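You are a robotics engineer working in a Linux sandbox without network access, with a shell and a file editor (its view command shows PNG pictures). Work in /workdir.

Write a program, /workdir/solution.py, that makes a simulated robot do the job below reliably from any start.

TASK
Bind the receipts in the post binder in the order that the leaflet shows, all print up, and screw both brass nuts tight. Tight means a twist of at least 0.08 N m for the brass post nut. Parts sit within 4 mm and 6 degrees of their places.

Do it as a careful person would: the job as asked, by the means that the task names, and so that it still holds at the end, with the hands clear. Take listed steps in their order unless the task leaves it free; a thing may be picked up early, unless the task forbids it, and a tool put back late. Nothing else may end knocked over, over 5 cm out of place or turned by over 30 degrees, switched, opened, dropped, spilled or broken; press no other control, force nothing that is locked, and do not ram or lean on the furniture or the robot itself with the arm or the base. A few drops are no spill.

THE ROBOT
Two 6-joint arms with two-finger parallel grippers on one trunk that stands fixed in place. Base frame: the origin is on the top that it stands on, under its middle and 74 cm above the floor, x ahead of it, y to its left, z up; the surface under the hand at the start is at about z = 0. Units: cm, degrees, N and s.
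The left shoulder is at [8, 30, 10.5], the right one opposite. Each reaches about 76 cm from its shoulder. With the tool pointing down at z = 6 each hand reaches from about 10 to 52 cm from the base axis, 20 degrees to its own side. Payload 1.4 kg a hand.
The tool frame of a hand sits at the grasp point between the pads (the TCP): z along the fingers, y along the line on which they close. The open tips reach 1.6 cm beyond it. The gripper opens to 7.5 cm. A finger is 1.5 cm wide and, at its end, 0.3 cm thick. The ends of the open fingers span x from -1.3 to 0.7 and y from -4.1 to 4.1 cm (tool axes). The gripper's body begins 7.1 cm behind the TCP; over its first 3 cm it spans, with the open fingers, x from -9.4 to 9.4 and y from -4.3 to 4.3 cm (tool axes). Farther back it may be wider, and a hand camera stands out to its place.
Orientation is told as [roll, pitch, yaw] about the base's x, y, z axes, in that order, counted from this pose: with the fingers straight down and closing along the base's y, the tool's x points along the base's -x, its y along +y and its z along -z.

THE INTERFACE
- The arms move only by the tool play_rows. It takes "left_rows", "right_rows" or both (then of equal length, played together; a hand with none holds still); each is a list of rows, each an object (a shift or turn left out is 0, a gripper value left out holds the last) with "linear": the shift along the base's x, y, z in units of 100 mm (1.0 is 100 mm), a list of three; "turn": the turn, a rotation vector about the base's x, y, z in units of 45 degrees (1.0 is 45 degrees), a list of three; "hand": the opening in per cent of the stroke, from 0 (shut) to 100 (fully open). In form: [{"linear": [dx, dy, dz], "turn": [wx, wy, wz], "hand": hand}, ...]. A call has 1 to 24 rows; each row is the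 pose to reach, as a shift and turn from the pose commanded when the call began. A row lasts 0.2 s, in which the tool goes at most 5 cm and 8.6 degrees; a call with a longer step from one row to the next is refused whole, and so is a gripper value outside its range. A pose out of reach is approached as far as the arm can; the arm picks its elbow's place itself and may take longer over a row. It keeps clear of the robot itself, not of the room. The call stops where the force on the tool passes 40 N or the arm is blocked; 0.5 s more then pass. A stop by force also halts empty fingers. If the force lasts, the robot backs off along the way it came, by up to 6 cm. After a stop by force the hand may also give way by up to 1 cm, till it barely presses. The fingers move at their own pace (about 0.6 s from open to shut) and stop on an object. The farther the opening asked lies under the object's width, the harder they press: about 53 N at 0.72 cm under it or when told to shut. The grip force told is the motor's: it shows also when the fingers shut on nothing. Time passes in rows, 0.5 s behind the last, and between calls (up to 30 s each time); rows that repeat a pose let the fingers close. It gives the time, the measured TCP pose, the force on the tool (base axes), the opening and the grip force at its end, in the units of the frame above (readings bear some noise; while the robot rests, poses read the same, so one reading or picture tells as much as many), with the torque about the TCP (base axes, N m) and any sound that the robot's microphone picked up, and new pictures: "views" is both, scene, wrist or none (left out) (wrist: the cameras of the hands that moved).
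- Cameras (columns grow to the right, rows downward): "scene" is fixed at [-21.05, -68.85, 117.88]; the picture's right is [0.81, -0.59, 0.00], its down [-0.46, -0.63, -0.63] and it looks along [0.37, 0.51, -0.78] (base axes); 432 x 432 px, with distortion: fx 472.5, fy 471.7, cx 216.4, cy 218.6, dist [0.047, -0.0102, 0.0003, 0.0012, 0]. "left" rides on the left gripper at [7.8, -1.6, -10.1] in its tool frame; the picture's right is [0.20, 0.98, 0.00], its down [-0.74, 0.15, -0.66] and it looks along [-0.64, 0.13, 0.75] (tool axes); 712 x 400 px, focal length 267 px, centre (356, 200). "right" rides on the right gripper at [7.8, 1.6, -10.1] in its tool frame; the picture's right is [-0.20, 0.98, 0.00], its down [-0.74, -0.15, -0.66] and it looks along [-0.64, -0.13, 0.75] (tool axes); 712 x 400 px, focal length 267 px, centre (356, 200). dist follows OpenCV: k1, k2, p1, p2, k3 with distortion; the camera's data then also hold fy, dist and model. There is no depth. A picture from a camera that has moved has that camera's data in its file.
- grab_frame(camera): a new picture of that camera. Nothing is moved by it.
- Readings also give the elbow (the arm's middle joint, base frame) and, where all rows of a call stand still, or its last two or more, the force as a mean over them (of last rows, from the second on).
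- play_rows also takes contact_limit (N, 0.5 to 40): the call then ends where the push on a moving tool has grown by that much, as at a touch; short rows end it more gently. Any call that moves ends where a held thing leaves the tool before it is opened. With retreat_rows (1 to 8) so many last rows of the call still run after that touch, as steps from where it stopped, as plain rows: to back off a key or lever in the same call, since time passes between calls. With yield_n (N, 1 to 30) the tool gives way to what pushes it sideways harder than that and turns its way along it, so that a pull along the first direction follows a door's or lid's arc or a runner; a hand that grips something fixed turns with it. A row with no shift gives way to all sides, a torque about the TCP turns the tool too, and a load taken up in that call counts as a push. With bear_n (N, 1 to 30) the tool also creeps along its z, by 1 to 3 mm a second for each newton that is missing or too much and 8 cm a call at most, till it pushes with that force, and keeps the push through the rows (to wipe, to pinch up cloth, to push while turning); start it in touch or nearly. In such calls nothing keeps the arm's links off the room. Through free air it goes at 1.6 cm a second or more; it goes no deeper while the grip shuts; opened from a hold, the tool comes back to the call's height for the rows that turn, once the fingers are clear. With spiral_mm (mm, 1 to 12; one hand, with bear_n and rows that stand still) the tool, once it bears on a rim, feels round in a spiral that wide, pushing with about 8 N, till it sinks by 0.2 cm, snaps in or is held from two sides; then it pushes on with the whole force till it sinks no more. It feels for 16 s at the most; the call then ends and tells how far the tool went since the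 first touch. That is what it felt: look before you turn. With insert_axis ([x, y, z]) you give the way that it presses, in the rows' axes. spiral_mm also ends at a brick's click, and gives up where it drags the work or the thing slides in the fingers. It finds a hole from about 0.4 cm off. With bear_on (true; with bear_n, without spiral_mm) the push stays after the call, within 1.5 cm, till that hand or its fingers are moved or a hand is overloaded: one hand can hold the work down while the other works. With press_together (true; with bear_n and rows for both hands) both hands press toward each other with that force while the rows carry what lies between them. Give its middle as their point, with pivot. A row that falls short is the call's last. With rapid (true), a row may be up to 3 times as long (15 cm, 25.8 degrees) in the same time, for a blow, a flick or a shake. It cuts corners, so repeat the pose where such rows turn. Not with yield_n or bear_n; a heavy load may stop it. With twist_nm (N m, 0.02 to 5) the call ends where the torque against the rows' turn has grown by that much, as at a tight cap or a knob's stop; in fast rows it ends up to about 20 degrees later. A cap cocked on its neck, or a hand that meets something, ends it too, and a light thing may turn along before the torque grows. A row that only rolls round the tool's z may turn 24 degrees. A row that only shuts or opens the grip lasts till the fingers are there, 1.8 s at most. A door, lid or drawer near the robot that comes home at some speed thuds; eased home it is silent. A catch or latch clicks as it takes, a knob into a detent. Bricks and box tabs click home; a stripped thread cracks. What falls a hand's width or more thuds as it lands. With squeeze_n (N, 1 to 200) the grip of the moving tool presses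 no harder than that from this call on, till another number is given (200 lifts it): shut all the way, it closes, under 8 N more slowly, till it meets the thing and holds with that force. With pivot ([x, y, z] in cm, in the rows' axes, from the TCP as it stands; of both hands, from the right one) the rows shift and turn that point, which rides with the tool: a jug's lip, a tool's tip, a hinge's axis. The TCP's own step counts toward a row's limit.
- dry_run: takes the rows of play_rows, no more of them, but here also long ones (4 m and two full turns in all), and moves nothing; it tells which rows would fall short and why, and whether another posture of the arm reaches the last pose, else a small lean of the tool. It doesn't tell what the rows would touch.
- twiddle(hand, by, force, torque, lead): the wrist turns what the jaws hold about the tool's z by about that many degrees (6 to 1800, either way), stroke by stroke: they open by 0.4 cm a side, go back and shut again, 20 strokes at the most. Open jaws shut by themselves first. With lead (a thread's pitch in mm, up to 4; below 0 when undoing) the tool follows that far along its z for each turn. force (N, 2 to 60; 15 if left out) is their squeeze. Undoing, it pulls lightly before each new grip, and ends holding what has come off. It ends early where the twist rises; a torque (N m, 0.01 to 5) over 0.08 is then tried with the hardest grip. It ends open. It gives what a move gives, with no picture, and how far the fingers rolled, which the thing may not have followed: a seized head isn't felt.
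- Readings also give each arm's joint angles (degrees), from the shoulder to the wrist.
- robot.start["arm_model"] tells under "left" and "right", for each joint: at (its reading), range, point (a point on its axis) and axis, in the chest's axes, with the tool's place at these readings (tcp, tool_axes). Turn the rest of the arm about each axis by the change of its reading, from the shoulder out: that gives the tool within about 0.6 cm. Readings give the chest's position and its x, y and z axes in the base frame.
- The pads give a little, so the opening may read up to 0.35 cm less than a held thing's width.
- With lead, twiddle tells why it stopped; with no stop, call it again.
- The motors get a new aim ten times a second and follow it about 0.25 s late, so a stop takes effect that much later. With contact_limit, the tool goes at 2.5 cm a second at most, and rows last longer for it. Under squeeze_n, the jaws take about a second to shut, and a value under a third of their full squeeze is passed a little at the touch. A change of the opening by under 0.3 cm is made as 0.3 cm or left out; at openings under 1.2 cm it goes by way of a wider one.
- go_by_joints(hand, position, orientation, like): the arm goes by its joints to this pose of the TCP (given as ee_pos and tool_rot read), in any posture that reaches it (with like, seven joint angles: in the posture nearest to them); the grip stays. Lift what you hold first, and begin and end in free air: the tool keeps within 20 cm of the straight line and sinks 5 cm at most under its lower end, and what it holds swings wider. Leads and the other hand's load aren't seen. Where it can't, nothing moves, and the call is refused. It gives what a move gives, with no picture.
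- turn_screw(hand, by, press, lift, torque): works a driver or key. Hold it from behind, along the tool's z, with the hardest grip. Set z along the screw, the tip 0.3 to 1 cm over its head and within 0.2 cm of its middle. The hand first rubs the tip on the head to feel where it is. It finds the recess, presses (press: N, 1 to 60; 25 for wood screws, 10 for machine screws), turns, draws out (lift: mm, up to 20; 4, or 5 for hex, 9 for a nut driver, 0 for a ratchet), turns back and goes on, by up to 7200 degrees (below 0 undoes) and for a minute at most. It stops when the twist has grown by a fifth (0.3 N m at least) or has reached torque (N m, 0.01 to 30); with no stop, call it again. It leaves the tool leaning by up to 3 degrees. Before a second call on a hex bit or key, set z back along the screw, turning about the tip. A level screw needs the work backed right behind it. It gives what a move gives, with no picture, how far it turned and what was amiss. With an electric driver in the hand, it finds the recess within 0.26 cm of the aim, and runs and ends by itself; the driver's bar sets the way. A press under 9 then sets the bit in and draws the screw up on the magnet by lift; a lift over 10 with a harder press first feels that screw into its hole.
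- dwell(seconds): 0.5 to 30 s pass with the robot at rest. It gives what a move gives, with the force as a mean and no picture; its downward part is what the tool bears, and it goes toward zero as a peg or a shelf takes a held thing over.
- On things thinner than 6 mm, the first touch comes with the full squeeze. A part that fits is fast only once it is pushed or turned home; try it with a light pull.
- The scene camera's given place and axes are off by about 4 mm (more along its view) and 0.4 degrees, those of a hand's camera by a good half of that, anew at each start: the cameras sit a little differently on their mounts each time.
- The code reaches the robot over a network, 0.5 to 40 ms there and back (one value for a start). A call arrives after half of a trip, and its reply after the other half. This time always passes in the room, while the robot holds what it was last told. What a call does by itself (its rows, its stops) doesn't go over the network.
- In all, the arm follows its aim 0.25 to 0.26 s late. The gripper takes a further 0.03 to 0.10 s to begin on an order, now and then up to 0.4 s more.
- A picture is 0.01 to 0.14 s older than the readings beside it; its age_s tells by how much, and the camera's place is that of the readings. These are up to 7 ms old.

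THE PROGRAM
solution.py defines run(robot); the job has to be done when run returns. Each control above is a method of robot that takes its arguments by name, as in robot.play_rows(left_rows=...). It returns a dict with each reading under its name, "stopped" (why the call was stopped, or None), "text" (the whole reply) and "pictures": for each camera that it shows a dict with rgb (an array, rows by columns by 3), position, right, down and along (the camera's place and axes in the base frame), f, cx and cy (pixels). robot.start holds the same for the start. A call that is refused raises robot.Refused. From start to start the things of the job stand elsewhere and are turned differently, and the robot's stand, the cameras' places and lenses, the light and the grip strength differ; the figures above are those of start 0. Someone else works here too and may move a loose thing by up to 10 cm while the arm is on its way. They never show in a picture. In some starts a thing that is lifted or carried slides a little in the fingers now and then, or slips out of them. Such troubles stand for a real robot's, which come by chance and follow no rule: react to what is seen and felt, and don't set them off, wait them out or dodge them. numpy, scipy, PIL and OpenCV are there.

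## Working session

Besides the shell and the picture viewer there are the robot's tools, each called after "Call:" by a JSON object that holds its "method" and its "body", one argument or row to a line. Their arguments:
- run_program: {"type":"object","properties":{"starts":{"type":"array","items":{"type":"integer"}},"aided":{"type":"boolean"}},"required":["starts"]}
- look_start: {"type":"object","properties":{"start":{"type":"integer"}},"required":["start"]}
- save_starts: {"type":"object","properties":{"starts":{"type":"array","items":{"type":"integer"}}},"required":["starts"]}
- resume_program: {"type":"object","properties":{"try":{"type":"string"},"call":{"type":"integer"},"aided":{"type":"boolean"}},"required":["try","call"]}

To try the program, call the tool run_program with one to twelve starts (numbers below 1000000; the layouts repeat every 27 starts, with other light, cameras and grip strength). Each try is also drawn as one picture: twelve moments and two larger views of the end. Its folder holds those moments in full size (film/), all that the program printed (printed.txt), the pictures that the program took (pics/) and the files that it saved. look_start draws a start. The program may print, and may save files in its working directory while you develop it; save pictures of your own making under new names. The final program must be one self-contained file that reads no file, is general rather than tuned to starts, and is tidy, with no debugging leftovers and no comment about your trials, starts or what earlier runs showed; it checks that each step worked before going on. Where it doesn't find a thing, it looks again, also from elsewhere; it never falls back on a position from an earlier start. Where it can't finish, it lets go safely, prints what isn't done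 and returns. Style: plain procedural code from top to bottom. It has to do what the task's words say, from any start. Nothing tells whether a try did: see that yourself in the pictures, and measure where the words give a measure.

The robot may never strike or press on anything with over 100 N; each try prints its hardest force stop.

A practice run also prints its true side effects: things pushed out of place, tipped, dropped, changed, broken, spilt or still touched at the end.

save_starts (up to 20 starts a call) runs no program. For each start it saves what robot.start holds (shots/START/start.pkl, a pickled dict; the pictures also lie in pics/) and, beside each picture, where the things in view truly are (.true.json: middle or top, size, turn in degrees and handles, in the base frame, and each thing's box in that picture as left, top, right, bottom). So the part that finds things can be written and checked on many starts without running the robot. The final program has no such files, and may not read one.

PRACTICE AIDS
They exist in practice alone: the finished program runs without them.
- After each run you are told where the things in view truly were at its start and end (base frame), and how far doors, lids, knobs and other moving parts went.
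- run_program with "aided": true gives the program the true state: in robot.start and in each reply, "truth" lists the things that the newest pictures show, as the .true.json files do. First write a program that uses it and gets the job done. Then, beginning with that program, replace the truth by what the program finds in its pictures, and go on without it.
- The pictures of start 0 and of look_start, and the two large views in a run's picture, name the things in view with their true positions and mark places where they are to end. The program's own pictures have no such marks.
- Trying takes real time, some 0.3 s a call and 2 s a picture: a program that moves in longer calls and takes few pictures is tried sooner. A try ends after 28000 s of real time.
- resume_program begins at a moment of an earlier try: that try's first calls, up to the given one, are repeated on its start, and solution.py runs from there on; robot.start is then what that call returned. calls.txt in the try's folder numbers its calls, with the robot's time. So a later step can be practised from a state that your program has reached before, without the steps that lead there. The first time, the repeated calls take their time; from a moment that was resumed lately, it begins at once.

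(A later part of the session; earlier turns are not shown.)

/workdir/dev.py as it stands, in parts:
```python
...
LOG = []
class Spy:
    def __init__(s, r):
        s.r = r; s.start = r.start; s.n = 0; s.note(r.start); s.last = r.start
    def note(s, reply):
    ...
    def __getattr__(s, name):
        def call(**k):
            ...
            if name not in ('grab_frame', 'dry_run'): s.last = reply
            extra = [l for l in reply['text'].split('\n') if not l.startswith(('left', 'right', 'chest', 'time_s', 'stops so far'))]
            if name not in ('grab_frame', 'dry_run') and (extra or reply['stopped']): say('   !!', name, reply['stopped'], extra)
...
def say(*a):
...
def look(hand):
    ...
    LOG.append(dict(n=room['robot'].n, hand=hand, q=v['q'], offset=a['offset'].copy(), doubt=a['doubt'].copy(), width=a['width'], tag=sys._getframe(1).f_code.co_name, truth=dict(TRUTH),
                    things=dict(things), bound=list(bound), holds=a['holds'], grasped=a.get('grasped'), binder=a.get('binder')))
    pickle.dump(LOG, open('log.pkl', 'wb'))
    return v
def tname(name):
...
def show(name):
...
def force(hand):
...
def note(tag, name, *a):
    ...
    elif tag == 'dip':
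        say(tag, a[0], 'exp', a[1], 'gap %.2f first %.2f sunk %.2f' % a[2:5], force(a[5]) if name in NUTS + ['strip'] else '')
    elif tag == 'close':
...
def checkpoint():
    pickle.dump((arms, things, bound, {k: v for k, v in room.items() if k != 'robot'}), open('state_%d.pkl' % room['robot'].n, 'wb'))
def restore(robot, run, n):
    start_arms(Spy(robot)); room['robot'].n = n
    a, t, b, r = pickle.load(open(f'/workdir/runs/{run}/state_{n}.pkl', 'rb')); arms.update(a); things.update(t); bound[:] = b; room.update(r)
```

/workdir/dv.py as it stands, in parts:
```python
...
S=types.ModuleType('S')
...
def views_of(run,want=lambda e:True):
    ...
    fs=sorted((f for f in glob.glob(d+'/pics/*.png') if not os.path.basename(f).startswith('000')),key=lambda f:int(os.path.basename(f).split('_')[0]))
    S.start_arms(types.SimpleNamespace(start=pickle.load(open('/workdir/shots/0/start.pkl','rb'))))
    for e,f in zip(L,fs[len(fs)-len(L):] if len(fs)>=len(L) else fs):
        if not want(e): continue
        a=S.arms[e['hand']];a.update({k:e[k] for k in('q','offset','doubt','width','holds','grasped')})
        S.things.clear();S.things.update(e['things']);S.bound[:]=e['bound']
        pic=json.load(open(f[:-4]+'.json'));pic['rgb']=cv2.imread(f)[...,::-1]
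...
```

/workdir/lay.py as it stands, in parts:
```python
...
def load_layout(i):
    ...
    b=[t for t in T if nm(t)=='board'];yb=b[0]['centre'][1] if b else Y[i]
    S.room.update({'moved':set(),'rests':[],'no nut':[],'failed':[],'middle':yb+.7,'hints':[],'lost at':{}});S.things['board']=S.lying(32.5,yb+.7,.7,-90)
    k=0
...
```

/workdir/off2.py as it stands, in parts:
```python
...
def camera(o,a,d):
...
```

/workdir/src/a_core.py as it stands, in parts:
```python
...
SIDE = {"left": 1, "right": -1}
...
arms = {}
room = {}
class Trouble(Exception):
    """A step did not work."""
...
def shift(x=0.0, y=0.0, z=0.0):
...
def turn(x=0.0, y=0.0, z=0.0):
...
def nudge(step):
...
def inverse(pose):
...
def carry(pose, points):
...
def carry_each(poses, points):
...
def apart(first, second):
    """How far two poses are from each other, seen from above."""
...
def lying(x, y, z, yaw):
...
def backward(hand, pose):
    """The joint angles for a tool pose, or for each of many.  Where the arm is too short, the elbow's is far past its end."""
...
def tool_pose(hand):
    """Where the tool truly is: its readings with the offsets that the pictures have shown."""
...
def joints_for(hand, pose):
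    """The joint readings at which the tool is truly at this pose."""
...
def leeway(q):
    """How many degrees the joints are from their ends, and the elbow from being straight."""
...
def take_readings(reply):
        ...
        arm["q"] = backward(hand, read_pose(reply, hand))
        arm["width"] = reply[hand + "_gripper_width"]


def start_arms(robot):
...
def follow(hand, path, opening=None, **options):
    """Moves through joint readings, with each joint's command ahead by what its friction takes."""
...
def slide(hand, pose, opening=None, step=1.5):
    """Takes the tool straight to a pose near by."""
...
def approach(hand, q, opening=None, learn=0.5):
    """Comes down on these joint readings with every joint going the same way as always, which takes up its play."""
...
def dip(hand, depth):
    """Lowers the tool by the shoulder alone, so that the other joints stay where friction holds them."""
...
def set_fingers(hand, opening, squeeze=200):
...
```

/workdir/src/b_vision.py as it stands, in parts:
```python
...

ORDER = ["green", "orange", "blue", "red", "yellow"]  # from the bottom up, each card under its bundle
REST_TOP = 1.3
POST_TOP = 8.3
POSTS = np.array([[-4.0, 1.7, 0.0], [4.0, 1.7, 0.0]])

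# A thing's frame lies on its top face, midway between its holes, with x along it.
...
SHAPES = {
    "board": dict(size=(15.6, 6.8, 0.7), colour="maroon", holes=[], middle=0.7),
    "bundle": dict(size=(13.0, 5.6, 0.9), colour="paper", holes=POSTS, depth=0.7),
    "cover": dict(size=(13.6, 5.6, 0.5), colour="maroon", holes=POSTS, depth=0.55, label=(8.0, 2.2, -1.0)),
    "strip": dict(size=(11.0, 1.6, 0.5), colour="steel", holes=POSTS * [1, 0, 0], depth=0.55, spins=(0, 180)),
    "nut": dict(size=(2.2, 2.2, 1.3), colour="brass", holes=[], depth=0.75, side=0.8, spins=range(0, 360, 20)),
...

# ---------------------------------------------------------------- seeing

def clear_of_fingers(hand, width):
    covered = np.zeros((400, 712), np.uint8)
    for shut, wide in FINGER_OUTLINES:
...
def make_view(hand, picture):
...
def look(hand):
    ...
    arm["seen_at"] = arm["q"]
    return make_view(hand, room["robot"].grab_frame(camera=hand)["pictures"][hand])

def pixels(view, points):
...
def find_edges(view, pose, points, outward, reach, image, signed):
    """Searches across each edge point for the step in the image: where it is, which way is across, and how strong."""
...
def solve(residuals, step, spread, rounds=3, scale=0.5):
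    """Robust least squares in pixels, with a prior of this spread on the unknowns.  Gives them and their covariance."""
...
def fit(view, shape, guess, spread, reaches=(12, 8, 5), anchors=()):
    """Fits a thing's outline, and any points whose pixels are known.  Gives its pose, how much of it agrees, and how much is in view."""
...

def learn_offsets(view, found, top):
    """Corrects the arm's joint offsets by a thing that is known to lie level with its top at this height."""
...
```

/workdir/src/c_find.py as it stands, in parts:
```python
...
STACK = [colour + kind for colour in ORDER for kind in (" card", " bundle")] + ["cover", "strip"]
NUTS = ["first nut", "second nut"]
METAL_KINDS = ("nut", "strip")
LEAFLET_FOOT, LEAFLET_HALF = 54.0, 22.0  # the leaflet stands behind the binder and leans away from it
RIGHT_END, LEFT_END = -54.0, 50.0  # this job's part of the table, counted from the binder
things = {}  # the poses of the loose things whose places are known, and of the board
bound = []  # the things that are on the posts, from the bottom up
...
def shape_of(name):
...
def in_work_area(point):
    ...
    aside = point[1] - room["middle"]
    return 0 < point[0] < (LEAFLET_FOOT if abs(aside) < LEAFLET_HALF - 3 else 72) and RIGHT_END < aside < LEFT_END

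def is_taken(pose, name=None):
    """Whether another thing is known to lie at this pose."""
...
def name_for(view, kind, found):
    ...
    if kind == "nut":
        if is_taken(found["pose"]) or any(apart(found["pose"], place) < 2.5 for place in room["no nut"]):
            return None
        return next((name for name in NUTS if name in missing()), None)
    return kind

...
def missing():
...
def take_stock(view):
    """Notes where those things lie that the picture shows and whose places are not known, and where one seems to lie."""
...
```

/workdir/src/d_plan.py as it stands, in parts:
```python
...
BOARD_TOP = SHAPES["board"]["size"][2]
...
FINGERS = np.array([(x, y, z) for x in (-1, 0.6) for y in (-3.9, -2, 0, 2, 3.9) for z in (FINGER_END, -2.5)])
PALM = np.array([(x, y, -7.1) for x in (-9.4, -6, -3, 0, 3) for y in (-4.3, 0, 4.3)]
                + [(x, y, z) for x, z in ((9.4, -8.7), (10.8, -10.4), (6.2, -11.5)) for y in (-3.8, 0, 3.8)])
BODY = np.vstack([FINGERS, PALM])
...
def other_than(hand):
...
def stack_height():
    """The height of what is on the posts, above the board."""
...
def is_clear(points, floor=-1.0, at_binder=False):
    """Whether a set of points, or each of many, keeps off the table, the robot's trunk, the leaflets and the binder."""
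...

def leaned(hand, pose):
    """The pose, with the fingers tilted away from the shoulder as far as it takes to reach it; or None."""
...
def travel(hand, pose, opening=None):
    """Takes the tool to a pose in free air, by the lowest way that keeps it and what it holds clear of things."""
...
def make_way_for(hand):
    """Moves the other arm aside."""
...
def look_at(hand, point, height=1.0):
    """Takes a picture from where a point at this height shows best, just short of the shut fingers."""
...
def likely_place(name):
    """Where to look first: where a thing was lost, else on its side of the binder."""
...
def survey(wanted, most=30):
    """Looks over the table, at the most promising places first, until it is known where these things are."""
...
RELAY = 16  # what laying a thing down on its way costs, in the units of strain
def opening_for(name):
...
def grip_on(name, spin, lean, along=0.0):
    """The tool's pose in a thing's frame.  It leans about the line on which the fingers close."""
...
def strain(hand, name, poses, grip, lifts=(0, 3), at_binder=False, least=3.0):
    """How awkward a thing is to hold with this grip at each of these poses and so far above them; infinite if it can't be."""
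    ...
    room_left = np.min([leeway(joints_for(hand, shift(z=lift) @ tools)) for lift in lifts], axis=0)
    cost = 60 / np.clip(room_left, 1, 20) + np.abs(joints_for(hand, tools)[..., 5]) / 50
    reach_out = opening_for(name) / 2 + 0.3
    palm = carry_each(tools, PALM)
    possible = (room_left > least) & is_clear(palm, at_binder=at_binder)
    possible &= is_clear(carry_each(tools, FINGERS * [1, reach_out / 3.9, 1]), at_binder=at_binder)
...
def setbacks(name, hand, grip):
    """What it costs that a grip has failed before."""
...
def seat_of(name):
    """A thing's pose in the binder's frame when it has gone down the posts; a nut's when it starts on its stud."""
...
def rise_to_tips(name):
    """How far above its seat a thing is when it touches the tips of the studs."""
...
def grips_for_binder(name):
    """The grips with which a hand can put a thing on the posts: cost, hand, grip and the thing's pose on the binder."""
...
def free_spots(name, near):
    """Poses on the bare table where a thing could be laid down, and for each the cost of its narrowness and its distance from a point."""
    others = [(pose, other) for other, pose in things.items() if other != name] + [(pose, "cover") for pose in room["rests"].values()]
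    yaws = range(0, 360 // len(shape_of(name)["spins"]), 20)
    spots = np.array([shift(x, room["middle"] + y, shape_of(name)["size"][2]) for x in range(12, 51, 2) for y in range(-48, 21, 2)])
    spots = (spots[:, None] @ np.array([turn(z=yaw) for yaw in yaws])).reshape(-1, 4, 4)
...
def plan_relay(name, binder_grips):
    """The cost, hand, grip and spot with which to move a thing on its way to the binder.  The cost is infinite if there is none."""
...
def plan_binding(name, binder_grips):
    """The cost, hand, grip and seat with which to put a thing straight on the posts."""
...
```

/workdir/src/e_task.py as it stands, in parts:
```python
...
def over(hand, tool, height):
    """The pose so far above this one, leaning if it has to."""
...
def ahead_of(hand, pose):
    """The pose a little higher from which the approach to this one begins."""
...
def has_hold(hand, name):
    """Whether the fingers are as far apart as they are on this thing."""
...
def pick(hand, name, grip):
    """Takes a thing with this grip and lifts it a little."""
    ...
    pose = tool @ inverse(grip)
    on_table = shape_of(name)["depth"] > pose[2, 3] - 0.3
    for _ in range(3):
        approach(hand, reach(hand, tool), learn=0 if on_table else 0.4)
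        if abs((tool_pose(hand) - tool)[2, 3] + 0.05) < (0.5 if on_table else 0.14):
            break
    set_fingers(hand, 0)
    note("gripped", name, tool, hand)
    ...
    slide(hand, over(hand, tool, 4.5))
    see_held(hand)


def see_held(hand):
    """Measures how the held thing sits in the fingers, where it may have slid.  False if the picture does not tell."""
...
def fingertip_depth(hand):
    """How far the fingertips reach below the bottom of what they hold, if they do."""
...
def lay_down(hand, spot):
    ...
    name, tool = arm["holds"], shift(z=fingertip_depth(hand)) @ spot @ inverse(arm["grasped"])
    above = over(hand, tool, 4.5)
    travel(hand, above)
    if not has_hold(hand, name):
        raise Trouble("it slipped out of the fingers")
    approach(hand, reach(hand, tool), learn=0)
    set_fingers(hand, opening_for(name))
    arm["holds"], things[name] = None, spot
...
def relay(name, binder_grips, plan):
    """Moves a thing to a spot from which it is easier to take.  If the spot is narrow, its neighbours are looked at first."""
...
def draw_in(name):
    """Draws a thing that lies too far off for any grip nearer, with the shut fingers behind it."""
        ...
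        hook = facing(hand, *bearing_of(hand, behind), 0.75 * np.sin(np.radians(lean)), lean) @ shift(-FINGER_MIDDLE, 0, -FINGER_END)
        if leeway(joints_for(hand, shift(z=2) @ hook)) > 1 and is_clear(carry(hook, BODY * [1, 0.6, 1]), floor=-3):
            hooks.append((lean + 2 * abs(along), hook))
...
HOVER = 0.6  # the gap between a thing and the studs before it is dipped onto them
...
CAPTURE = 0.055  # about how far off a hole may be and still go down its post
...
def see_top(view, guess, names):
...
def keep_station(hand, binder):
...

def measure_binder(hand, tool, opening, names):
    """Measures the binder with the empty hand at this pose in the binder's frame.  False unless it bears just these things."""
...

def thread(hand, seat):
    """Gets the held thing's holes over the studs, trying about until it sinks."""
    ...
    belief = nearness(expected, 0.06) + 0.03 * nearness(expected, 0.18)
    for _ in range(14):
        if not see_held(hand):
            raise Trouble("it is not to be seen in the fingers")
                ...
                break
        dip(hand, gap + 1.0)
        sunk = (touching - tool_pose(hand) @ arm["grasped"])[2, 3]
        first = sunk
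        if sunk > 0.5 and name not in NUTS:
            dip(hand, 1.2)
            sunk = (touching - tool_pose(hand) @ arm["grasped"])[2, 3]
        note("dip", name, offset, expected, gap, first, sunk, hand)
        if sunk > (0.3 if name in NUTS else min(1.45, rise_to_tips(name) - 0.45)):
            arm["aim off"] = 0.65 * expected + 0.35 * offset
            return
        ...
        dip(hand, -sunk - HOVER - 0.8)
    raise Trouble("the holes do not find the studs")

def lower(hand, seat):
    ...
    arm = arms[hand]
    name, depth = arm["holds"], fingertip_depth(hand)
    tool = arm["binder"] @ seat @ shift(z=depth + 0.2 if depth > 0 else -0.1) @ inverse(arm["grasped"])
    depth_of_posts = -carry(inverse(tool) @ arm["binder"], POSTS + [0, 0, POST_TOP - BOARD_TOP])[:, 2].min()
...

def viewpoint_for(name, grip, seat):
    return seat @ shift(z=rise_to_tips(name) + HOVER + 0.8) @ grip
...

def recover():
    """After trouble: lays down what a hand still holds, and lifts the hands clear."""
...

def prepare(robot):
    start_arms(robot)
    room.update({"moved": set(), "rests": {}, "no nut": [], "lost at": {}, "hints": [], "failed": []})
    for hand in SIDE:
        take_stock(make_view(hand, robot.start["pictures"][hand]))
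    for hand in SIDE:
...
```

View /workdir/v/a.png

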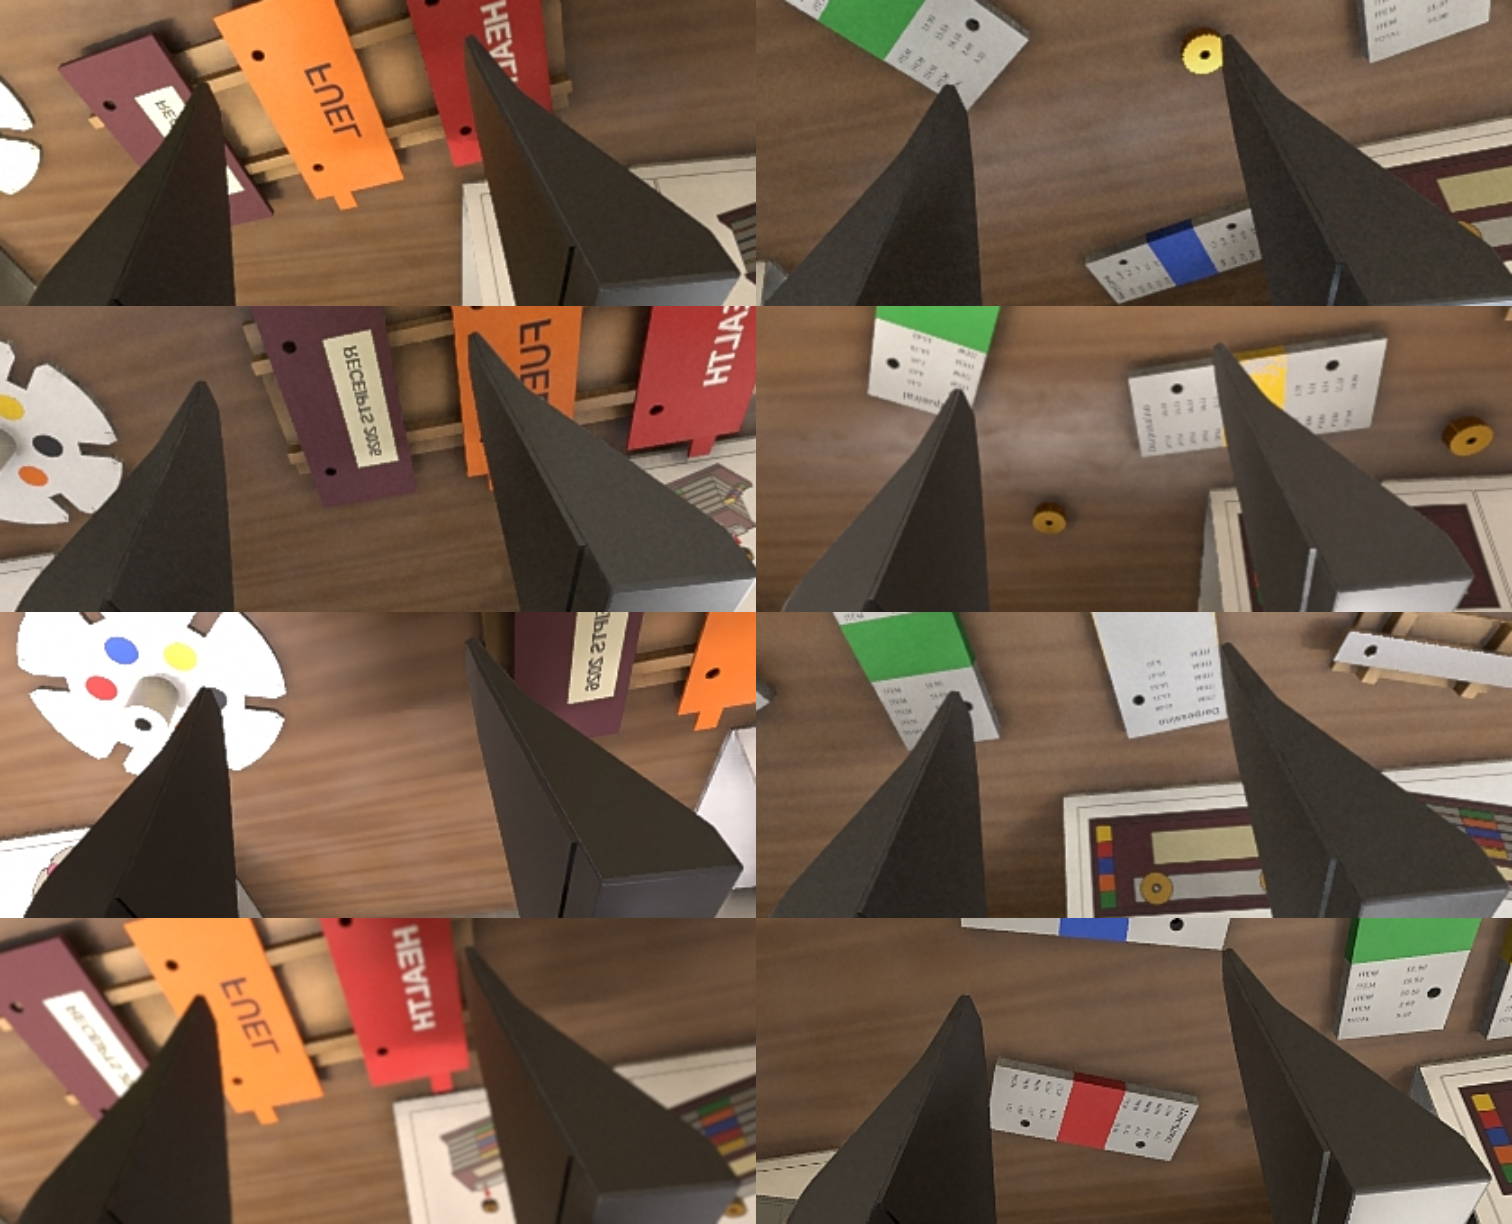

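```bash
cd /workdir; cat > t38.py <<'E'
from dv import *
# mean finger edges in the camera frame
SEG=np.array([[(292,196),(300,295)],[(256,222),(277,185)],[(192,296),(250,229)],[(458,295),(429,164)],[(439,155),(465,188)],[(476,198),(563,258)]],float)
V=[]
for d in sorted(glob.glob('shots/*'),key=lambda d:int(d[6:])):
    st=pickle.load(open(d+'/start.pkl','rb'));S.start_arms(types.SimpleNamespace(start=st))
    for h in S.SIDE:
        p=st['pictures'][h];rgb=cv2.GaussianBlur(np.float32(p['rgb'][:,::(1 if h=='right' else -1)]),(0,0),.6)
        V.append(dict(hand=h,dark=-np.log(rgb.max(axis=2)+10),pose=np.eye(4),clear=np.ones((400,712),np.float32),focal=p['f'],centre=np.array([p['cx']-(h=='left'),p['cy']])))
M=S.arms['right']['mount']
def back(u,k):
    r=M[:3,:3]@[(u[0]-356)/266.7,(u[1]-200)/266.7,1]
    if k in(0,3): t=((-3.75 if k==0 else 3.75)-M[1,3])/r[1]
    else:
        n=np.array([1,0,.17]);t=(n@[.55,0,1.6]-n@M[:3,3])/(n@r)
    return t*np.array([(u[0]-356)/266.7,(u[1]-200)/266.7,1])
E=np.array([[back(u,k) for u in s] for k,s in enumerate(SEG)]);print(S.carry(M,E.reshape(-1,3)).reshape(6,6))
for it in range(3):
    P=np.vstack([np.linspace(*e,12) for e in E]);u=P[:,:2]/P[:,2:];d=np.repeat(u[11::12]-u[::12],12,axis=0);O=np.c_[d[:,1],-d[:,0],0*d[:,0]];O/=np.linalg.norm(O,axis=1,keepdims=True)
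    St=[];Rs=[];Ag=[]
    for v in V:
        step=np.zeros(6)
        for reach in(10,6,3,2):
            e,a,s,_=S.find_edges(v,S.nudge(step),P,O,reach,v['dark'],True);g=s>.15
            step,cov=S.solve(lambda t:((S.pixels(v,S.carry(S.nudge(t),P[g]))-e[g])*a[g]).sum(1),step,[.2]*6,scale=reach/4)
        r=((S.pixels(v,S.carry(S.nudge(step),P))-e)*a).sum(1);St.append(step);Rs.append(np.where(g,r,np.nan));Ag.append((np.abs(r[g])<.9).sum()/len(P))
    St=np.array(St);R=np.nanmedian(Rs,0).reshape(6,12);print(St.mean(0),St.std(0),np.percentile(Ag,[0,5,50]),np.sqrt(np.diag(cov)))
    for k in range(6):
        c=np.polyfit(np.linspace(0,1,12),R[k],1)
        for j in(0,1): E[k,j]-=O[12*k]*np.polyval(c,j)*E[k,j,2]/266.7
    E=S.carry(S.nudge(St.mean(0)),E.reshape(-1,3)).reshape(6,2,3)
print(R.round(1));print(E.round(2).reshape(6,6).tolist())
T=np.array([S.carry(M@S.inverse(S.nudge(s))@S.inverse(M),[0,0,1.6])-[0,0,1.6] for s in St]);print(T.std(0),np.abs(T).max(0),T[::2].mean(0),T[1::2].mean(0))
E
python3 t38.py
```

```text
[[-0.73 -3.75  1.1  -3.95 -3.75 -3.  ]
 [ 1.3  -3.71 -2.83  0.79 -3.77  0.17]
 [ 1.87 -4.38 -6.16  1.37 -3.79 -3.25]
 [-3.46  3.75 -4.13 -0.43  3.75  1.51]
 [ 0.75  4.01  0.41  1.28  4.19 -2.7 ]
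 [ 1.4   4.32 -3.41  1.9   5.26 -6.33]]
[-0.1  -0.38  0.18  0.03  0.08  0.08] [0.11 0.13 0.24 0.05 0.08 0.05] [0.1  0.67 0.81] [0.04 0.03 0.05 0.16 0.16 0.15]
[-0.01  0.    0.01  0.05  0.02  0.03] [0.11 0.11 0.24 0.09 0.11 0.08] [0.5  0.83 0.93] [0.04 0.03 0.05 0.15 0.16 0.15]
[ 0.   -0.    0.01  0.01 -0.   -0.  ] [0.11 0.11 0.24 0.1  0.11 0.09] [0.5  0.83 0.93] [0.04 0.03 0.05 0.15 0.16 0.15]
[[ 0.7  0.2 -0.  -0.3 -0.4 -0.4 -0.2 -0.2  0.   0.1  0.3  0.4]
 [-0.4  0.1  0.1  0.1  0.1  0.1  0.  -0.  -0.1 -0.1 -0.  -0. ]
 [ 0.  -0.   0.  -0.  -0.  -0.  -0.   0.   0.  -0.   0.   0. ]
 [ 0.8  0.4  0.2 -0.  -0.2 -0.5 -0.7 -0.7 -0.4 -0.1  0.2  1.5]
 [-0.  -0.1 -0.1 -0.1 -0.  -0.  -0.  -0.   0.   0.   0.  -0.2]
 [ 0.   0.  -0.  -0.  -0.   0.   0.   0.   0.1  0.1  0.   0. ]]
[[-3.58, -0.63, 14.85, -2.94, 4.45, 13.83], [-3.99, 0.45, 10.57, -3.9, -1.12, 13.16], [-4.76, 2.33, 7.78, -4.09, 0.67, 10.22], [4.28, 3.69, 11.65, 3.74, -2.26, 13.95], [3.67, -2.42, 12.32, 3.78, -0.82, 9.61], [3.9, -0.5, 8.98, 4.64, 1.01, 6.34]]
[0.19 0.13 0.19] [0.44 0.46 0.5 ] [ 0.02 -0.02 -0.02] [-0.02  0.03  0.  ]
```

```bash
cd /workdir; python3 - <<'E'
s=open('src/b_vision.py').read()
s=s.replace('''

# ---------------------------------------------------------------- seeing
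''','''# The ends of straight stretches of the open fingers' edges, in the frame of the right hand's camera.
FINGER_EDGES = np.array([
    [(-3.58, -0.63, 14.85), (-2.94, 4.45, 13.83)], [(-3.99, 0.45, 10.57), (-3.9, -1.12, 13.16)], [(-4.76, 2.33, 7.78), (-4.09, 0.67, 10.22)],
    [(4.28, 3.69, 11.65), (3.77, -1.9, 13.81)], [(3.67, -2.42, 12.32), (3.78, -0.82, 9.61)], [(3.9, -0.5, 8.98), (4.64, 1.01, 6.34)]])


# ---------------------------------------------------------------- seeing
''')
s=s.replace('''def learn_offsets(''','''def learn_mount(hand, picture):
    """Corrects the camera's place on the hand by where the open fingers show in its picture."""
    view = dict(make_view(hand, picture), pose=np.eye(4), clear=np.ones((400, 712), np.float32))
    darkness, mirror, step = -np.log(view["rgb"].max(axis=2) + 10), [-SIDE[hand], 1, 1], np.zeros(6)
    points = np.vstack([np.linspace(first, last, 12) for first, last in FINGER_EDGES]) * mirror
    outward = np.repeat([np.cross(last / last[2] - first / first[2], [0, 0, 1]) for first, last in FINGER_EDGES], 12, axis=0) * mirror
    for reach in (10, 6, 3, 2):
        edges, across, strength, _ = find_edges(view, nudge(step), points, outward, reach, darkness, True)

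        def residuals(trial):
            return ((pixels(view, carry(nudge(trial), points)) - edges) * across).sum(axis=1)[strength > 0.15]

        step = solve(residuals, step, [0.15, 0.15, 0.3, 0.2, 0.2, 0.2], scale=reach / 4)[0]
    note("mount", hand, step, (np.abs(residuals(step)) < 0.9).mean())
    arms[hand]["mount"] = arms[hand]["mount"] @ inverse(nudge(step))


def learn_offsets(''')
open('src/b_vision.py','w').write(s)
s=open('src/e_task.py').read()
s=s.replace('''        take_stock(make_view(hand, robot.start["pictures"][hand]))''','''        learn_mount(hand, robot.start["pictures"][hand])
        take_stock(make_view(hand, robot.start["pictures"][hand]))''')
open('src/e_task.py','w').write(s)
E
cat > t39.py <<'E'
from dv import *
out=[];S.note=lambda tag,name,*a: out.append(a)
for r in '27 29 30 32 38 41 44 51'.split():
    d=f'runs/018_start{r}';L=pickle.load(open(d+'/log.pkl','rb'));S.start_arms(types.SimpleNamespace(start=pickle.load(open('/workdir/shots/0/start.pkl','rb'))))
    for h in S.SIDE:
        f=glob.glob(d+f'/pics/000_{h}.png') or glob.glob(f'shots/{r}/pics/000_{h}.png')
        if not f:
            e=[(e,f) for e,f in zip(L,sorted(glob.glob(d+'/pics/*.png'),key=lambda f:int(os.path.basename(f).split('_')[0]))[-len(L):]) if e['hand']==h and e['width']>7.4];f=[x[1] for x in e[:3]]
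        M=S.arms[h]['mount'].copy();G=np.array([e['grasped'][:3,3] for e in L if e['hand']==h and e['holds'] and e['tag']=='see_held' and 'nut' not in e['holds']])
        for ff in f:
            S.arms[h]['mount']=M;pic=json.load(open(ff[:-4]+'.json'));pic['rgb']=cv2.imread(ff)[...,::-1];S.learn_mount(h,pic);C=S.arms[h]['mount']@S.inverse(M)
            if len(G)>3: print(r,h,'tip correction',S.carry(C,[0,0,1.6])-[0,0,1.6],'%.2f'%out[-1][1],'held y before %.2f after %.2f'%(np.median(G[:,1]),np.median(S.carry(C,G)[:,1])))
E
python3 t39.py
```

```text
27 left tip correction [ 0.08 -0.17  0.05] 0.96 held y before 0.18 after 0.02
27 right tip correction [-0.08 -0.14  0.03] 0.98 held y before 0.07 after -0.07
29 left tip correction [ 0.35 -0.09 -0.26] 0.97 held y before 0.08 after -0.00
29 right tip correction [-0.36 -0.06  0.24] 0.97 held y before 0.06 after -0.01
30 left tip correction [-0.01  0.25  0.04] 1.00 held y before -0.25 after -0.00
30 right tip correction [-0.24  0.01  0.31] 0.97 held y before -0.02 after -0.01
32 left tip correction [-0.01  0.23 -0.11] 1.00 held y before -0.23 after -0.00
38 left tip correction [0.1  0.21 0.13] 0.93 held y before -0.23 after -0.02
41 right tip correction [ 0.12 -0.02 -0.05] 0.96 held y before 0.03 after 0.01
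44 left tip correction [-0.05 -0.18  0.19] 0.96 held y before 0.18 after 0.00
51 left tip correction [ 0.07 -0.18 -0.02] 0.97 held y before 0.19 after 0.01
51 right tip correction [ 0.01  0.26 -0.27] 0.97 held y before -0.28 after -0.02
```

```bash
cd /workdir
python3 - <<'E'
s=open('src/a_core.py').read()
s=s.replace('''        arm["width"] = reply[hand + "_gripper_width"]
''','''        arm["width"], arm["twist"] = reply[hand + "_gripper_width"], reply[hand + "_torque"][2]
''')
open('src/a_core.py','w').write(s)

s=open('src/b_vision.py').read()
s=s.replace('holes=POSTS * [1, 0, 0], depth=0.55','holes=POSTS * [1, 0, 0], depth=0.65')
open('src/b_vision.py','w').write(s)

s=open('src/c_find.py').read()
s=s.replace('''        if is_taken(found["pose"]) or any(apart(found["pose"], place) < 2.5 for place in room["no nut"]):
            return None
        return next((name for name in NUTS if name in missing()), None)
''','''        return None if is_taken(found["pose"]) else next((name for name in NUTS if name in missing()), None)
''')
s=s.replace("LEAFLET_FOOT, LEAFLET_HALF = 54.0, 22.0","LEAFLET_FOOT, LEAFLET_HALF = 54.0, 24.0").replace("LEAFLET_HALF - 3 else","LEAFLET_HALF - 5 else")
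s=s.replace('''from the bottom up


def kind_of''','''from the bottom up
tight = []  # the nuts that are screwed tight


def kind_of''')
open('src/c_find.py','w').write(s)

s=open('src/d_plan.py').read()
s=s.replace('''def leaned(hand, pose):''','''def shoulder_gap(hand, tools):
    """For a tool pose, or for each of many, how much room the gripper's body and its camera have beside the arm's own foot."""
    way = carry_each(tools, [(-4.4, 0, -5.2), (10.2, 0, -9.1)]) - [5.8, 30 * SIDE[hand], 0]
    return (np.linalg.norm(np.maximum(np.abs(way) - [0, 2.1, 8.6], 0), axis=-1) - [13.9, 6.9]).min(axis=-1)


def leaned(hand, pose):''')
s=s.replace('''    cost = 60 / np.clip(room_left, 1, 20) + np.abs(joints_for(hand, tools)[..., 5]) / 50
''','''    beside = shoulder_gap(hand, tools)
    cost = 60 / np.clip(room_left, 1, 20) + np.abs(joints_for(hand, tools)[..., 5]) / 50 + 12 * np.maximum(3.5 - beside, 0)
''').replace("possible = (room_left > least) & is_clear","possible = (room_left > least) & (beside > 0) & is_clear")
s=s.replace('''[(pose, "cover") for pose in room["rests"].values()]
''','''[(pose, "cover") for pose in room["rests"].values()]
    others += [(pose, NUTS[0]) for pose in room["bad spots"]]
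''')
open('src/d_plan.py','w').write(s)

s=open('src/e_task.py').read()
s=s.replace('''    on_table = shape_of(name)["depth"] > pose[2, 3] - 0.3
    for _ in range(3):
        approach(hand, reach(hand, tool), learn=0 if on_table else 0.4)
        if abs((tool_pose(hand) - tool)[2, 3] + 0.05) < (0.5 if on_table else 0.14):
            break
''','''    held_off = max(shape_of(name)["depth"] - pose[2, 3], 0)  # by the table, at a thin thing that lies on it
    for _ in range(3):
        approach(hand, reach(hand, tool), learn=0 if held_off else 0.4)
        if -0.19 < (tool_pose(hand) - tool)[2, 3] < 0.1 + held_off:
            break
''')
s=s.replace('''    above = over(hand, tool, 4.5)
    travel(hand, above)
    if not has_hold(hand, name):
        raise Trouble("it slipped out of the fingers")
    approach(hand, reach(hand, tool), learn=0)
''','''    room["bad spots"].append(spot)
    above = over(hand, tool, 4.5)
    travel(hand, above)
    if not has_hold(hand, name):
        raise Trouble("it slipped out of the fingers")
    approach(hand, reach(hand, tool), learn=0)
    room["bad spots"].pop()
''')
s=s.replace("is_clear(carry(hook, BODY * [1, 0.6, 1]), floor=-3)","is_clear(carry(hook, np.vstack([FINGERS * [1, 0.2, 1], PALM])), floor=-3)")
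a=s.index('def measure_binder');b=s.index('def thread')
s=s[:a]+'''def find_binder(hand, names):
    """The binder's rough pose, sought from well above and from several sides; None unless it bears just these things."""
    for aside in (0, -8, 8):
        view = look_at(hand, things["board"][:3, 3] + [0, aside, 0], BOARD_TOP + stack_height())
        arms[hand]["doubt"] = arms[hand]["doubt"] + np.eye(6) * 0.3 ** 2
        binder = see_top(view, things["board"], names)[0]
        if binder is not None:
            return binder
    return None


def measure_binder(hand, tool, opening, names):
    """Measures the binder with the empty hand at this pose in the binder's frame.  False unless it bears just these things."""
    arm = arms[hand]
    make_way_for(hand)
    arm.update(arm.get("station", {}))
    binder = arm["binder"] if "binder" in arm and apart(arm["binder"], things["board"]) < 3.5 else None
    for _ in range(4):
        binder = find_binder(hand, names) if binder is None else binder
        if binder is None:
            return False
        pose = over(hand, binder @ tool, 0)
        travel(hand, ahead_of(hand, pose), opening)
        approach(hand, reach(hand, pose))
        seen = see_binder(look(hand), binder, names)
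        if seen is not None:
            keep_station(hand, seen)
            if np.linalg.norm((seen - binder)[:3, 3]) < 1.0:
                return True
        binder = seen
    return False


def sunk_below(hand, pose):
    """How far below this pose the held thing is."""
    return (pose - tool_pose(hand) @ arms[hand]["grasped"])[2, 3]


def press_past_shoulders(hand, touching):
    """Presses a thing that is on the studs harder and harder, until it slips over the shoulders of the posts."""
    name, first = arms[hand]["holds"], sunk_below(hand, touching)
    for depth in (1.2, 2.5, 4.0):
        dip(hand, depth)
        note("press", name, depth, sunk_below(hand, touching))
        if sunk_below(hand, touching) - first > min(0.8, rise_to_tips(name) - 1.0):
            return True
    return name == "strip"


'''+s[b:]
a=s.index('        dip(hand, gap + 1.0)');b=s.index('    raise Trouble("the holes do not find')
s=s[:a]+'''        dip(hand, gap + 1.0)
        on_studs = sunk_below(hand, touching) > (0.3 if name in NUTS else 0.5)
        note("dip", name, offset, expected, gap, sunk_below(hand, touching), hand)
        if on_studs and (name in NUTS or press_past_shoulders(hand, touching)):
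            arm["aim off"] = 0.65 * expected + 0.35 * offset
            return
        belief = belief * (1 - 0.75 * nearness(offset, CAPTURE)) * (1 if on_studs else 1 - 0.8 * nearness(offset, 0.12))
        dip(hand, -sunk_below(hand, touching) - HOVER - 0.8)
'''+s[b:]
s=s.replace("for _ in range(14):\n        if not see_held","for _ in range(11):\n        if not see_held")
s=s.replace('''    name, depth = arm["holds"], fingertip_depth(hand)
    tool = arm["binder"]''','''    see_held(hand)
    name, depth = arm["holds"], fingertip_depth(hand)
    tool = arm["binder"]''')
a=s.index('def viewpoint_for');b=s.index('def recover')
s=s[:a]+'''def press_down(hand, name):
    """Pushes a thing that may have stuck on the posts down to its seat, with the shut fingers between them."""
    grip = grip_on(name, 90, 0) @ shift(z=-shape_of(name)["depth"])
    poses = arms[hand]["binder"] @ shift(0, 1.7, seat_of(name)[2, 3]) @ np.array([turn(), turn(z=180)])
    tool = max(poses @ grip, key=lambda pose: leeway(joints_for(hand, pose)))
    above = over(hand, tool, rise_to_tips(name) + 1.5)
    travel(hand, above, opening=0)
    slide(hand, over(hand, tool, 0), step=0.6)
    dip(hand, 2.5)
    slide(hand, above)


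def viewpoint_for(name, grip, seat):
    return seat @ shift(z=rise_to_tips(name) + HOVER + 0.8) @ grip


def is_seated(name, hand, grip, seat):
    """Whether a thing that was let go at the binder is in its place there.  If it is not, it is pushed down once."""
    if measure_binder(hand, viewpoint_for(name, grip, seat), opening_for(name), bound + [name]):
        return True
    if name in NUTS or room.pop("let go", None) != name:
        return False
    press_down(hand, name)
    return is_seated(name, hand, grip, seat)


def bind(name):
    """Takes a thing one step towards its place on the posts."""
    grips = grips_for_binder(name)
    if not grips:
        raise Trouble("the binder is out of reach")
    if name not in things and name in room["moved"] and np.linalg.norm(likely_place(name) - things["board"][:2, 3]) < 7:
        room["trying"] = (name, *grips[0][1:3])
        if is_seated(name, *grips[0][1:]):
            bound.append(name)
            return
    survey([name])
    if name not in things:
        raise Trouble("it is not to be found")
    cost, hand, grip, seat = plan_binding(name, grips)
    plan = plan_relay(name, grips) if cost > grips[0][0] + RELAY + 9 else (np.inf,)
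    if plan[0] < cost:
        relay(name, grips, plan)
    elif cost == np.inf:
        draw_in(name)
    else:
        note("plan", name, hand, grip, seat)
        room["trying"] = (name, hand, grip)
        if not measure_binder(hand, viewpoint_for(name, grip, seat), opening_for(name), bound):
            raise Trouble("the binder is not to be seen")
        pick(hand, name, grip)
        thread(hand, seat)
        lower(hand, seat)
        room["let go"] = name
        binder = see_binder(look(hand), arms[hand]["binder"], bound + [name])
        if binder is not None:
            keep_station(hand, binder)
            bound.append(name)


# ---------------------------------------------------------------- the nuts

PITCH = 0.08
NUT_SQUEEZE = 20  # firm enough to tighten a nut, and light enough to slip on it before the binder turns
FIRM = 0.16  # N m beyond the twist of a nut that runs free: twice what counts as tight


def plan_strokes(name):
    """The hand and the grip that turn a nut furthest at a stroke, and the nut's yaws through that stroke."""
    yaws, plans = np.arange(360, -360, -6), []
    for hand, lean in itertools.product(SIDE, (0, 16, 32)):
        centre, grip = (arms[hand].get("binder", things["board"]) @ seat_of(name))[:3, 3], grip_on(name, 0, lean)
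        costs = strain(hand, name, np.array([lying(*centre, yaw) for yaw in yaws]), grip, lifts=(-0.5, 2), at_binder=True, least=4)
        for run in np.split(np.arange(len(yaws)), np.flatnonzero(np.isinf(costs))):
            if len(run) > 5:
                plans.append((costs[run[1:]].mean() - len(run) + lean + setbacks(name, hand, grip) / 3, hand, grip, yaws[run[1:]]))
    if not plans:
        raise Trouble("it is out of reach")
    return min(plans, key=lambda plan: plan[0])[1:]


def centre_on_nut(hand, grip, centre, yaw):
    """Brings the open fingers round a nut on its post, by looking at it.  Gives the middle of its top."""
    for _ in range(4):
        approach(hand, reach(hand, lying(*centre, yaw) @ grip), learn=0.4)
        found = fit(look(hand), SHAPES["nut"], shift(*centre), [0.4, 0.4, 0.3, 1, 1, 0.1], (8, 5))
        note("top", "first nut", found, shift(*centre))
        if found["agree"] < 0.55:
            raise Trouble("it is not to be seen on its post")
        centre = found["pose"][:3, 3]
        error = (tool_pose(hand) - lying(*centre, yaw) @ grip)[:3, 3]
        if np.abs(error).max() < 0.17:
            break
    return centre


def tighten(name):
    """Screws a nut down stroke by stroke, until it has twice stood firm against a short last stroke."""
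    hand, grip, yaws = plan_strokes(name)
    room["trying"] = (name, hand, grip)
    _, _, viewing_grip, seat = next(choice for choice in grips_for_binder(name) if choice[1] == hand)
    if not measure_binder(hand, viewpoint_for(name, viewing_grip, seat), opening_for(name), bound):
        if measure_binder(hand, viewpoint_for(name, viewing_grip, seat), opening_for(name), bound[:-1]):
            bound.pop()
        raise Trouble("it is not to be seen on its post")
    centre = (arms[hand]["binder"] @ seat_of(name))[:3, 3]
    travel(hand, lying(*centre, yaws[0]) @ shift(z=2) @ grip, 5.0)
    free_twists, seated, firm = [], False, 0
    for _ in range(5000 // (6 * len(yaws)) + 4):
        centre = centre_on_nut(hand, grip, centre, yaws[0])
        set_fingers(hand, 0, NUT_SQUEEZE)
        if not has_hold(hand, name):
            raise Trouble("the fingers missed it")
        stroke = [reach(hand, lying(*centre, yaw) @ shift(z=PITCH * (yaw - yaws[0]) / 360) @ grip) for yaw in yaws[1:]]
        if seated:
            follow(hand, stroke[:3])
            seated = arms[hand]["twist"] > np.median(free_twists or [0.12]) + FIRM
            firm = firm + 1 if seated else 0
        else:
            seated = not follow(hand, stroke, twist_nm=0.08)
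            free_twists += [] if seated else [arms[hand]["twist"]]
        note("stroke", name, hand, seated, firm, centre, stroke)
        set_fingers(hand, 5.0)
        if firm == 2:
            tight.append(name)
            break
        reached = np.abs(np.array(stroke) - arms[hand]["q"]).sum(axis=1).argmin()
        follow(hand, [reach(hand, lying(*centre, yaw) @ shift(z=0.3) @ grip) for yaw in yaws[reached::-1]])
    slide(hand, over(hand, tool_pose(hand), 3.5))


# ---------------------------------------------------------------- the job

'''+s[b:]
s=s.replace('''"no nut": [], ''','''"bad spots": [], ''')
s+='''

def attempt(step, *arguments):
    """Takes a step.  If it goes wrong, says so and brings the hands back into order."""
    try:
        step(*arguments)
        room.pop("trying", None)
    except (Trouble, room["robot"].Refused) as trouble:
        print(*arguments, "-", trouble)
        note("TROUBLE", *arguments[:1] or [""], str(trouble))
        for _ in range(3):
            try:
                return recover()
            except (Trouble, room["robot"].Refused) as further:
                print("while clearing up -", further)
                note("TROUBLE", "recover", str(further))


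def withdraw():
    """Takes both hands well clear of the binder."""
    for hand in SIDE:
        make_way_for(other_than(hand))


def run(robot):
    attempt(prepare, robot)
    for _ in range(3):
        attempt(survey, ["board"])
    if "board" in things:
        attempt(survey, missing(), 16)
        for name in STACK + NUTS:
            for _ in range(12):
                if name not in (tight if name in NUTS else bound):
                    note("checkpoint", name)
                    attempt(tighten if name in bound else bind, name)
            if name not in bound:
                break
    attempt(withdraw)
    undone = [name + " is not on the posts" for name in STACK + NUTS if name not in bound]
    undone += [name + " is not tight" for name in NUTS if name in bound and name not in tight]
    print("Not done: " + "; ".join(undone) if undone else "The receipts are bound and both nuts are tight.")
'''
s=s.replace('''    attempt(prepare, robot)
''','''    prepare(robot)
    attempt(stand_ready)
''').replace('''        take_stock(make_view(hand, robot.start["pictures"][hand]))
    for hand in SIDE:
''','''        take_stock(make_view(hand, robot.start["pictures"][hand]))


def stand_ready():
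    for hand in SIDE:
''')
open('src/e_task.py','w').write(s)

s=open('dev.py').read()
s=s.replace("s.r = r; s.start = r.start;","s.r = r; s.Refused = r.Refused; s.start = r.start;")
s=s.replace("""'gap %.2f first %.2f sunk %.2f' % a[2:5], force(a[5]) if name in NUTS + ['strip'] else '')""","""'gap %.2f sunk %.2f' % a[2:4], force(a[4]) if name in NUTS + ['strip'] else '')
    elif tag == 'checkpoint': checkpoint()
    elif tag == 'stroke':
        h = a[0]; q = arms[h]['q']; say(tag, a[1], a[2], 'z %.2f' % a[3][2], 'at', np.abs(np.array(a[4]) - q).sum(axis=1).argmin() + 1, 'of', len(a[4]), 'lag %.1f' % (backward(h, arms[h]['aim']) - q)[5], force(h), show('board'))""")
s=s.replace("""if not l.startswith(('left', 'right', 'chest', 'time_s', 'stops so far'))]""","""if not l.startswith(('left_', 'right_', 'chest', 'time_s', 'stops so far'))]""")
s=s.replace("pickle.dump((arms, things, bound, {","pickle.dump((arms, things, bound, tight, {").replace("a, t, b, r = pickle.load","a, t, b, ti, r = pickle.load").replace("bound[:] = b;","bound[:] = b; tight[:] = ti;")
s=s.replace("    pickle.dump(LOG, open('log.pkl', 'wb'))\n","    if len(LOG) % 10 == 0: pickle.dump(LOG, open('log.pkl', 'wb'))\n")
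s=s.replace("binder=a.get('binder')))","binder=a.get('binder'), mount=a['mount']))")
open('dev.py','w').write(s)
s=open('dv.py').read()
s=s.replace("S.things.clear();S.things.update(e['things'])","a['mount']=e.get('mount',a['mount']);S.things.clear();S.things.update(e['things'])")
s=s.replace("fs[len(fs)-len(L):] if len(fs)>=len(L) else fs","fs[len(fs)-len(L):] if len(fs)>=len(L) and len(L)%10 else fs")
open('dv.py','w').write(s)
s=open('lay.py').read()
s=s.replace("'no nut':[]","'bad spots':[]")
open('lay.py','w').write(s)
E
cat > r1.py <<'E'
_run = run
def run(robot):
    t0 = time.time()
    try: _run(Spy(robot))
    except Exception: say(traceback.format_exc()); raise
    finally:
        pickle.dump(LOG, open('log.pkl', 'wb')); say('end %.0f s' % (time.time() - t0), 'cpu %.0f' % time.process_time(), len(bound), len(tight))
E
./mk r1.py; cat t8.py | cut -c1-250; grep -n "make_way_for" src/e_task.py
```

```text
from lay import *
def desc(g): 
    z=g[:3,2];return '%s%d%s'%('F' if g[0,0]>0 else 'n',round(np.degrees(np.arcsin(z[0]*-np.sign(g[0,0])))),'' if abs(g[0,3])<1.6 else '@%.0f'%g[0,3])
ims=[]
for i in [int(x) for x in sys.argv[1:]] or range(27):
    yb=load_layout(i);out=[];t0=time.time();nrel=0
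    for n in S.STACK+S.NUTS:
        if n not in S.things: continue
        G=S.grips_for_binder(n);s=''
        for _ in range(3):
            c,h,g,seat=S.plan_binding(n,G)
            p=S.plan_relay(n,G) if c>G[0][0]+S.RELAY+9 else (np.inf,)
            if c<=p[0] and c<np.inf: s+=h[0].upper()+desc(g)+('!' if c>60 else '');break
            if p[0]==np.inf: s+='NONE';break
            s+=p[1][0].upper()+desc(p[2])+('!' if p[0]>90 else '')+'>';S.things[n]=p[3];nrel+=1
        out.append(s);del S.things[n];S.bound.append(n)
    print(i,round(yb),' '.join(out),'| %d %.0fs'%(nrel,time.time()-t0))
135:    make_way_for(hand)
256:    make_way_for(hand)
533:        make_way_for(other_than(hand))
```

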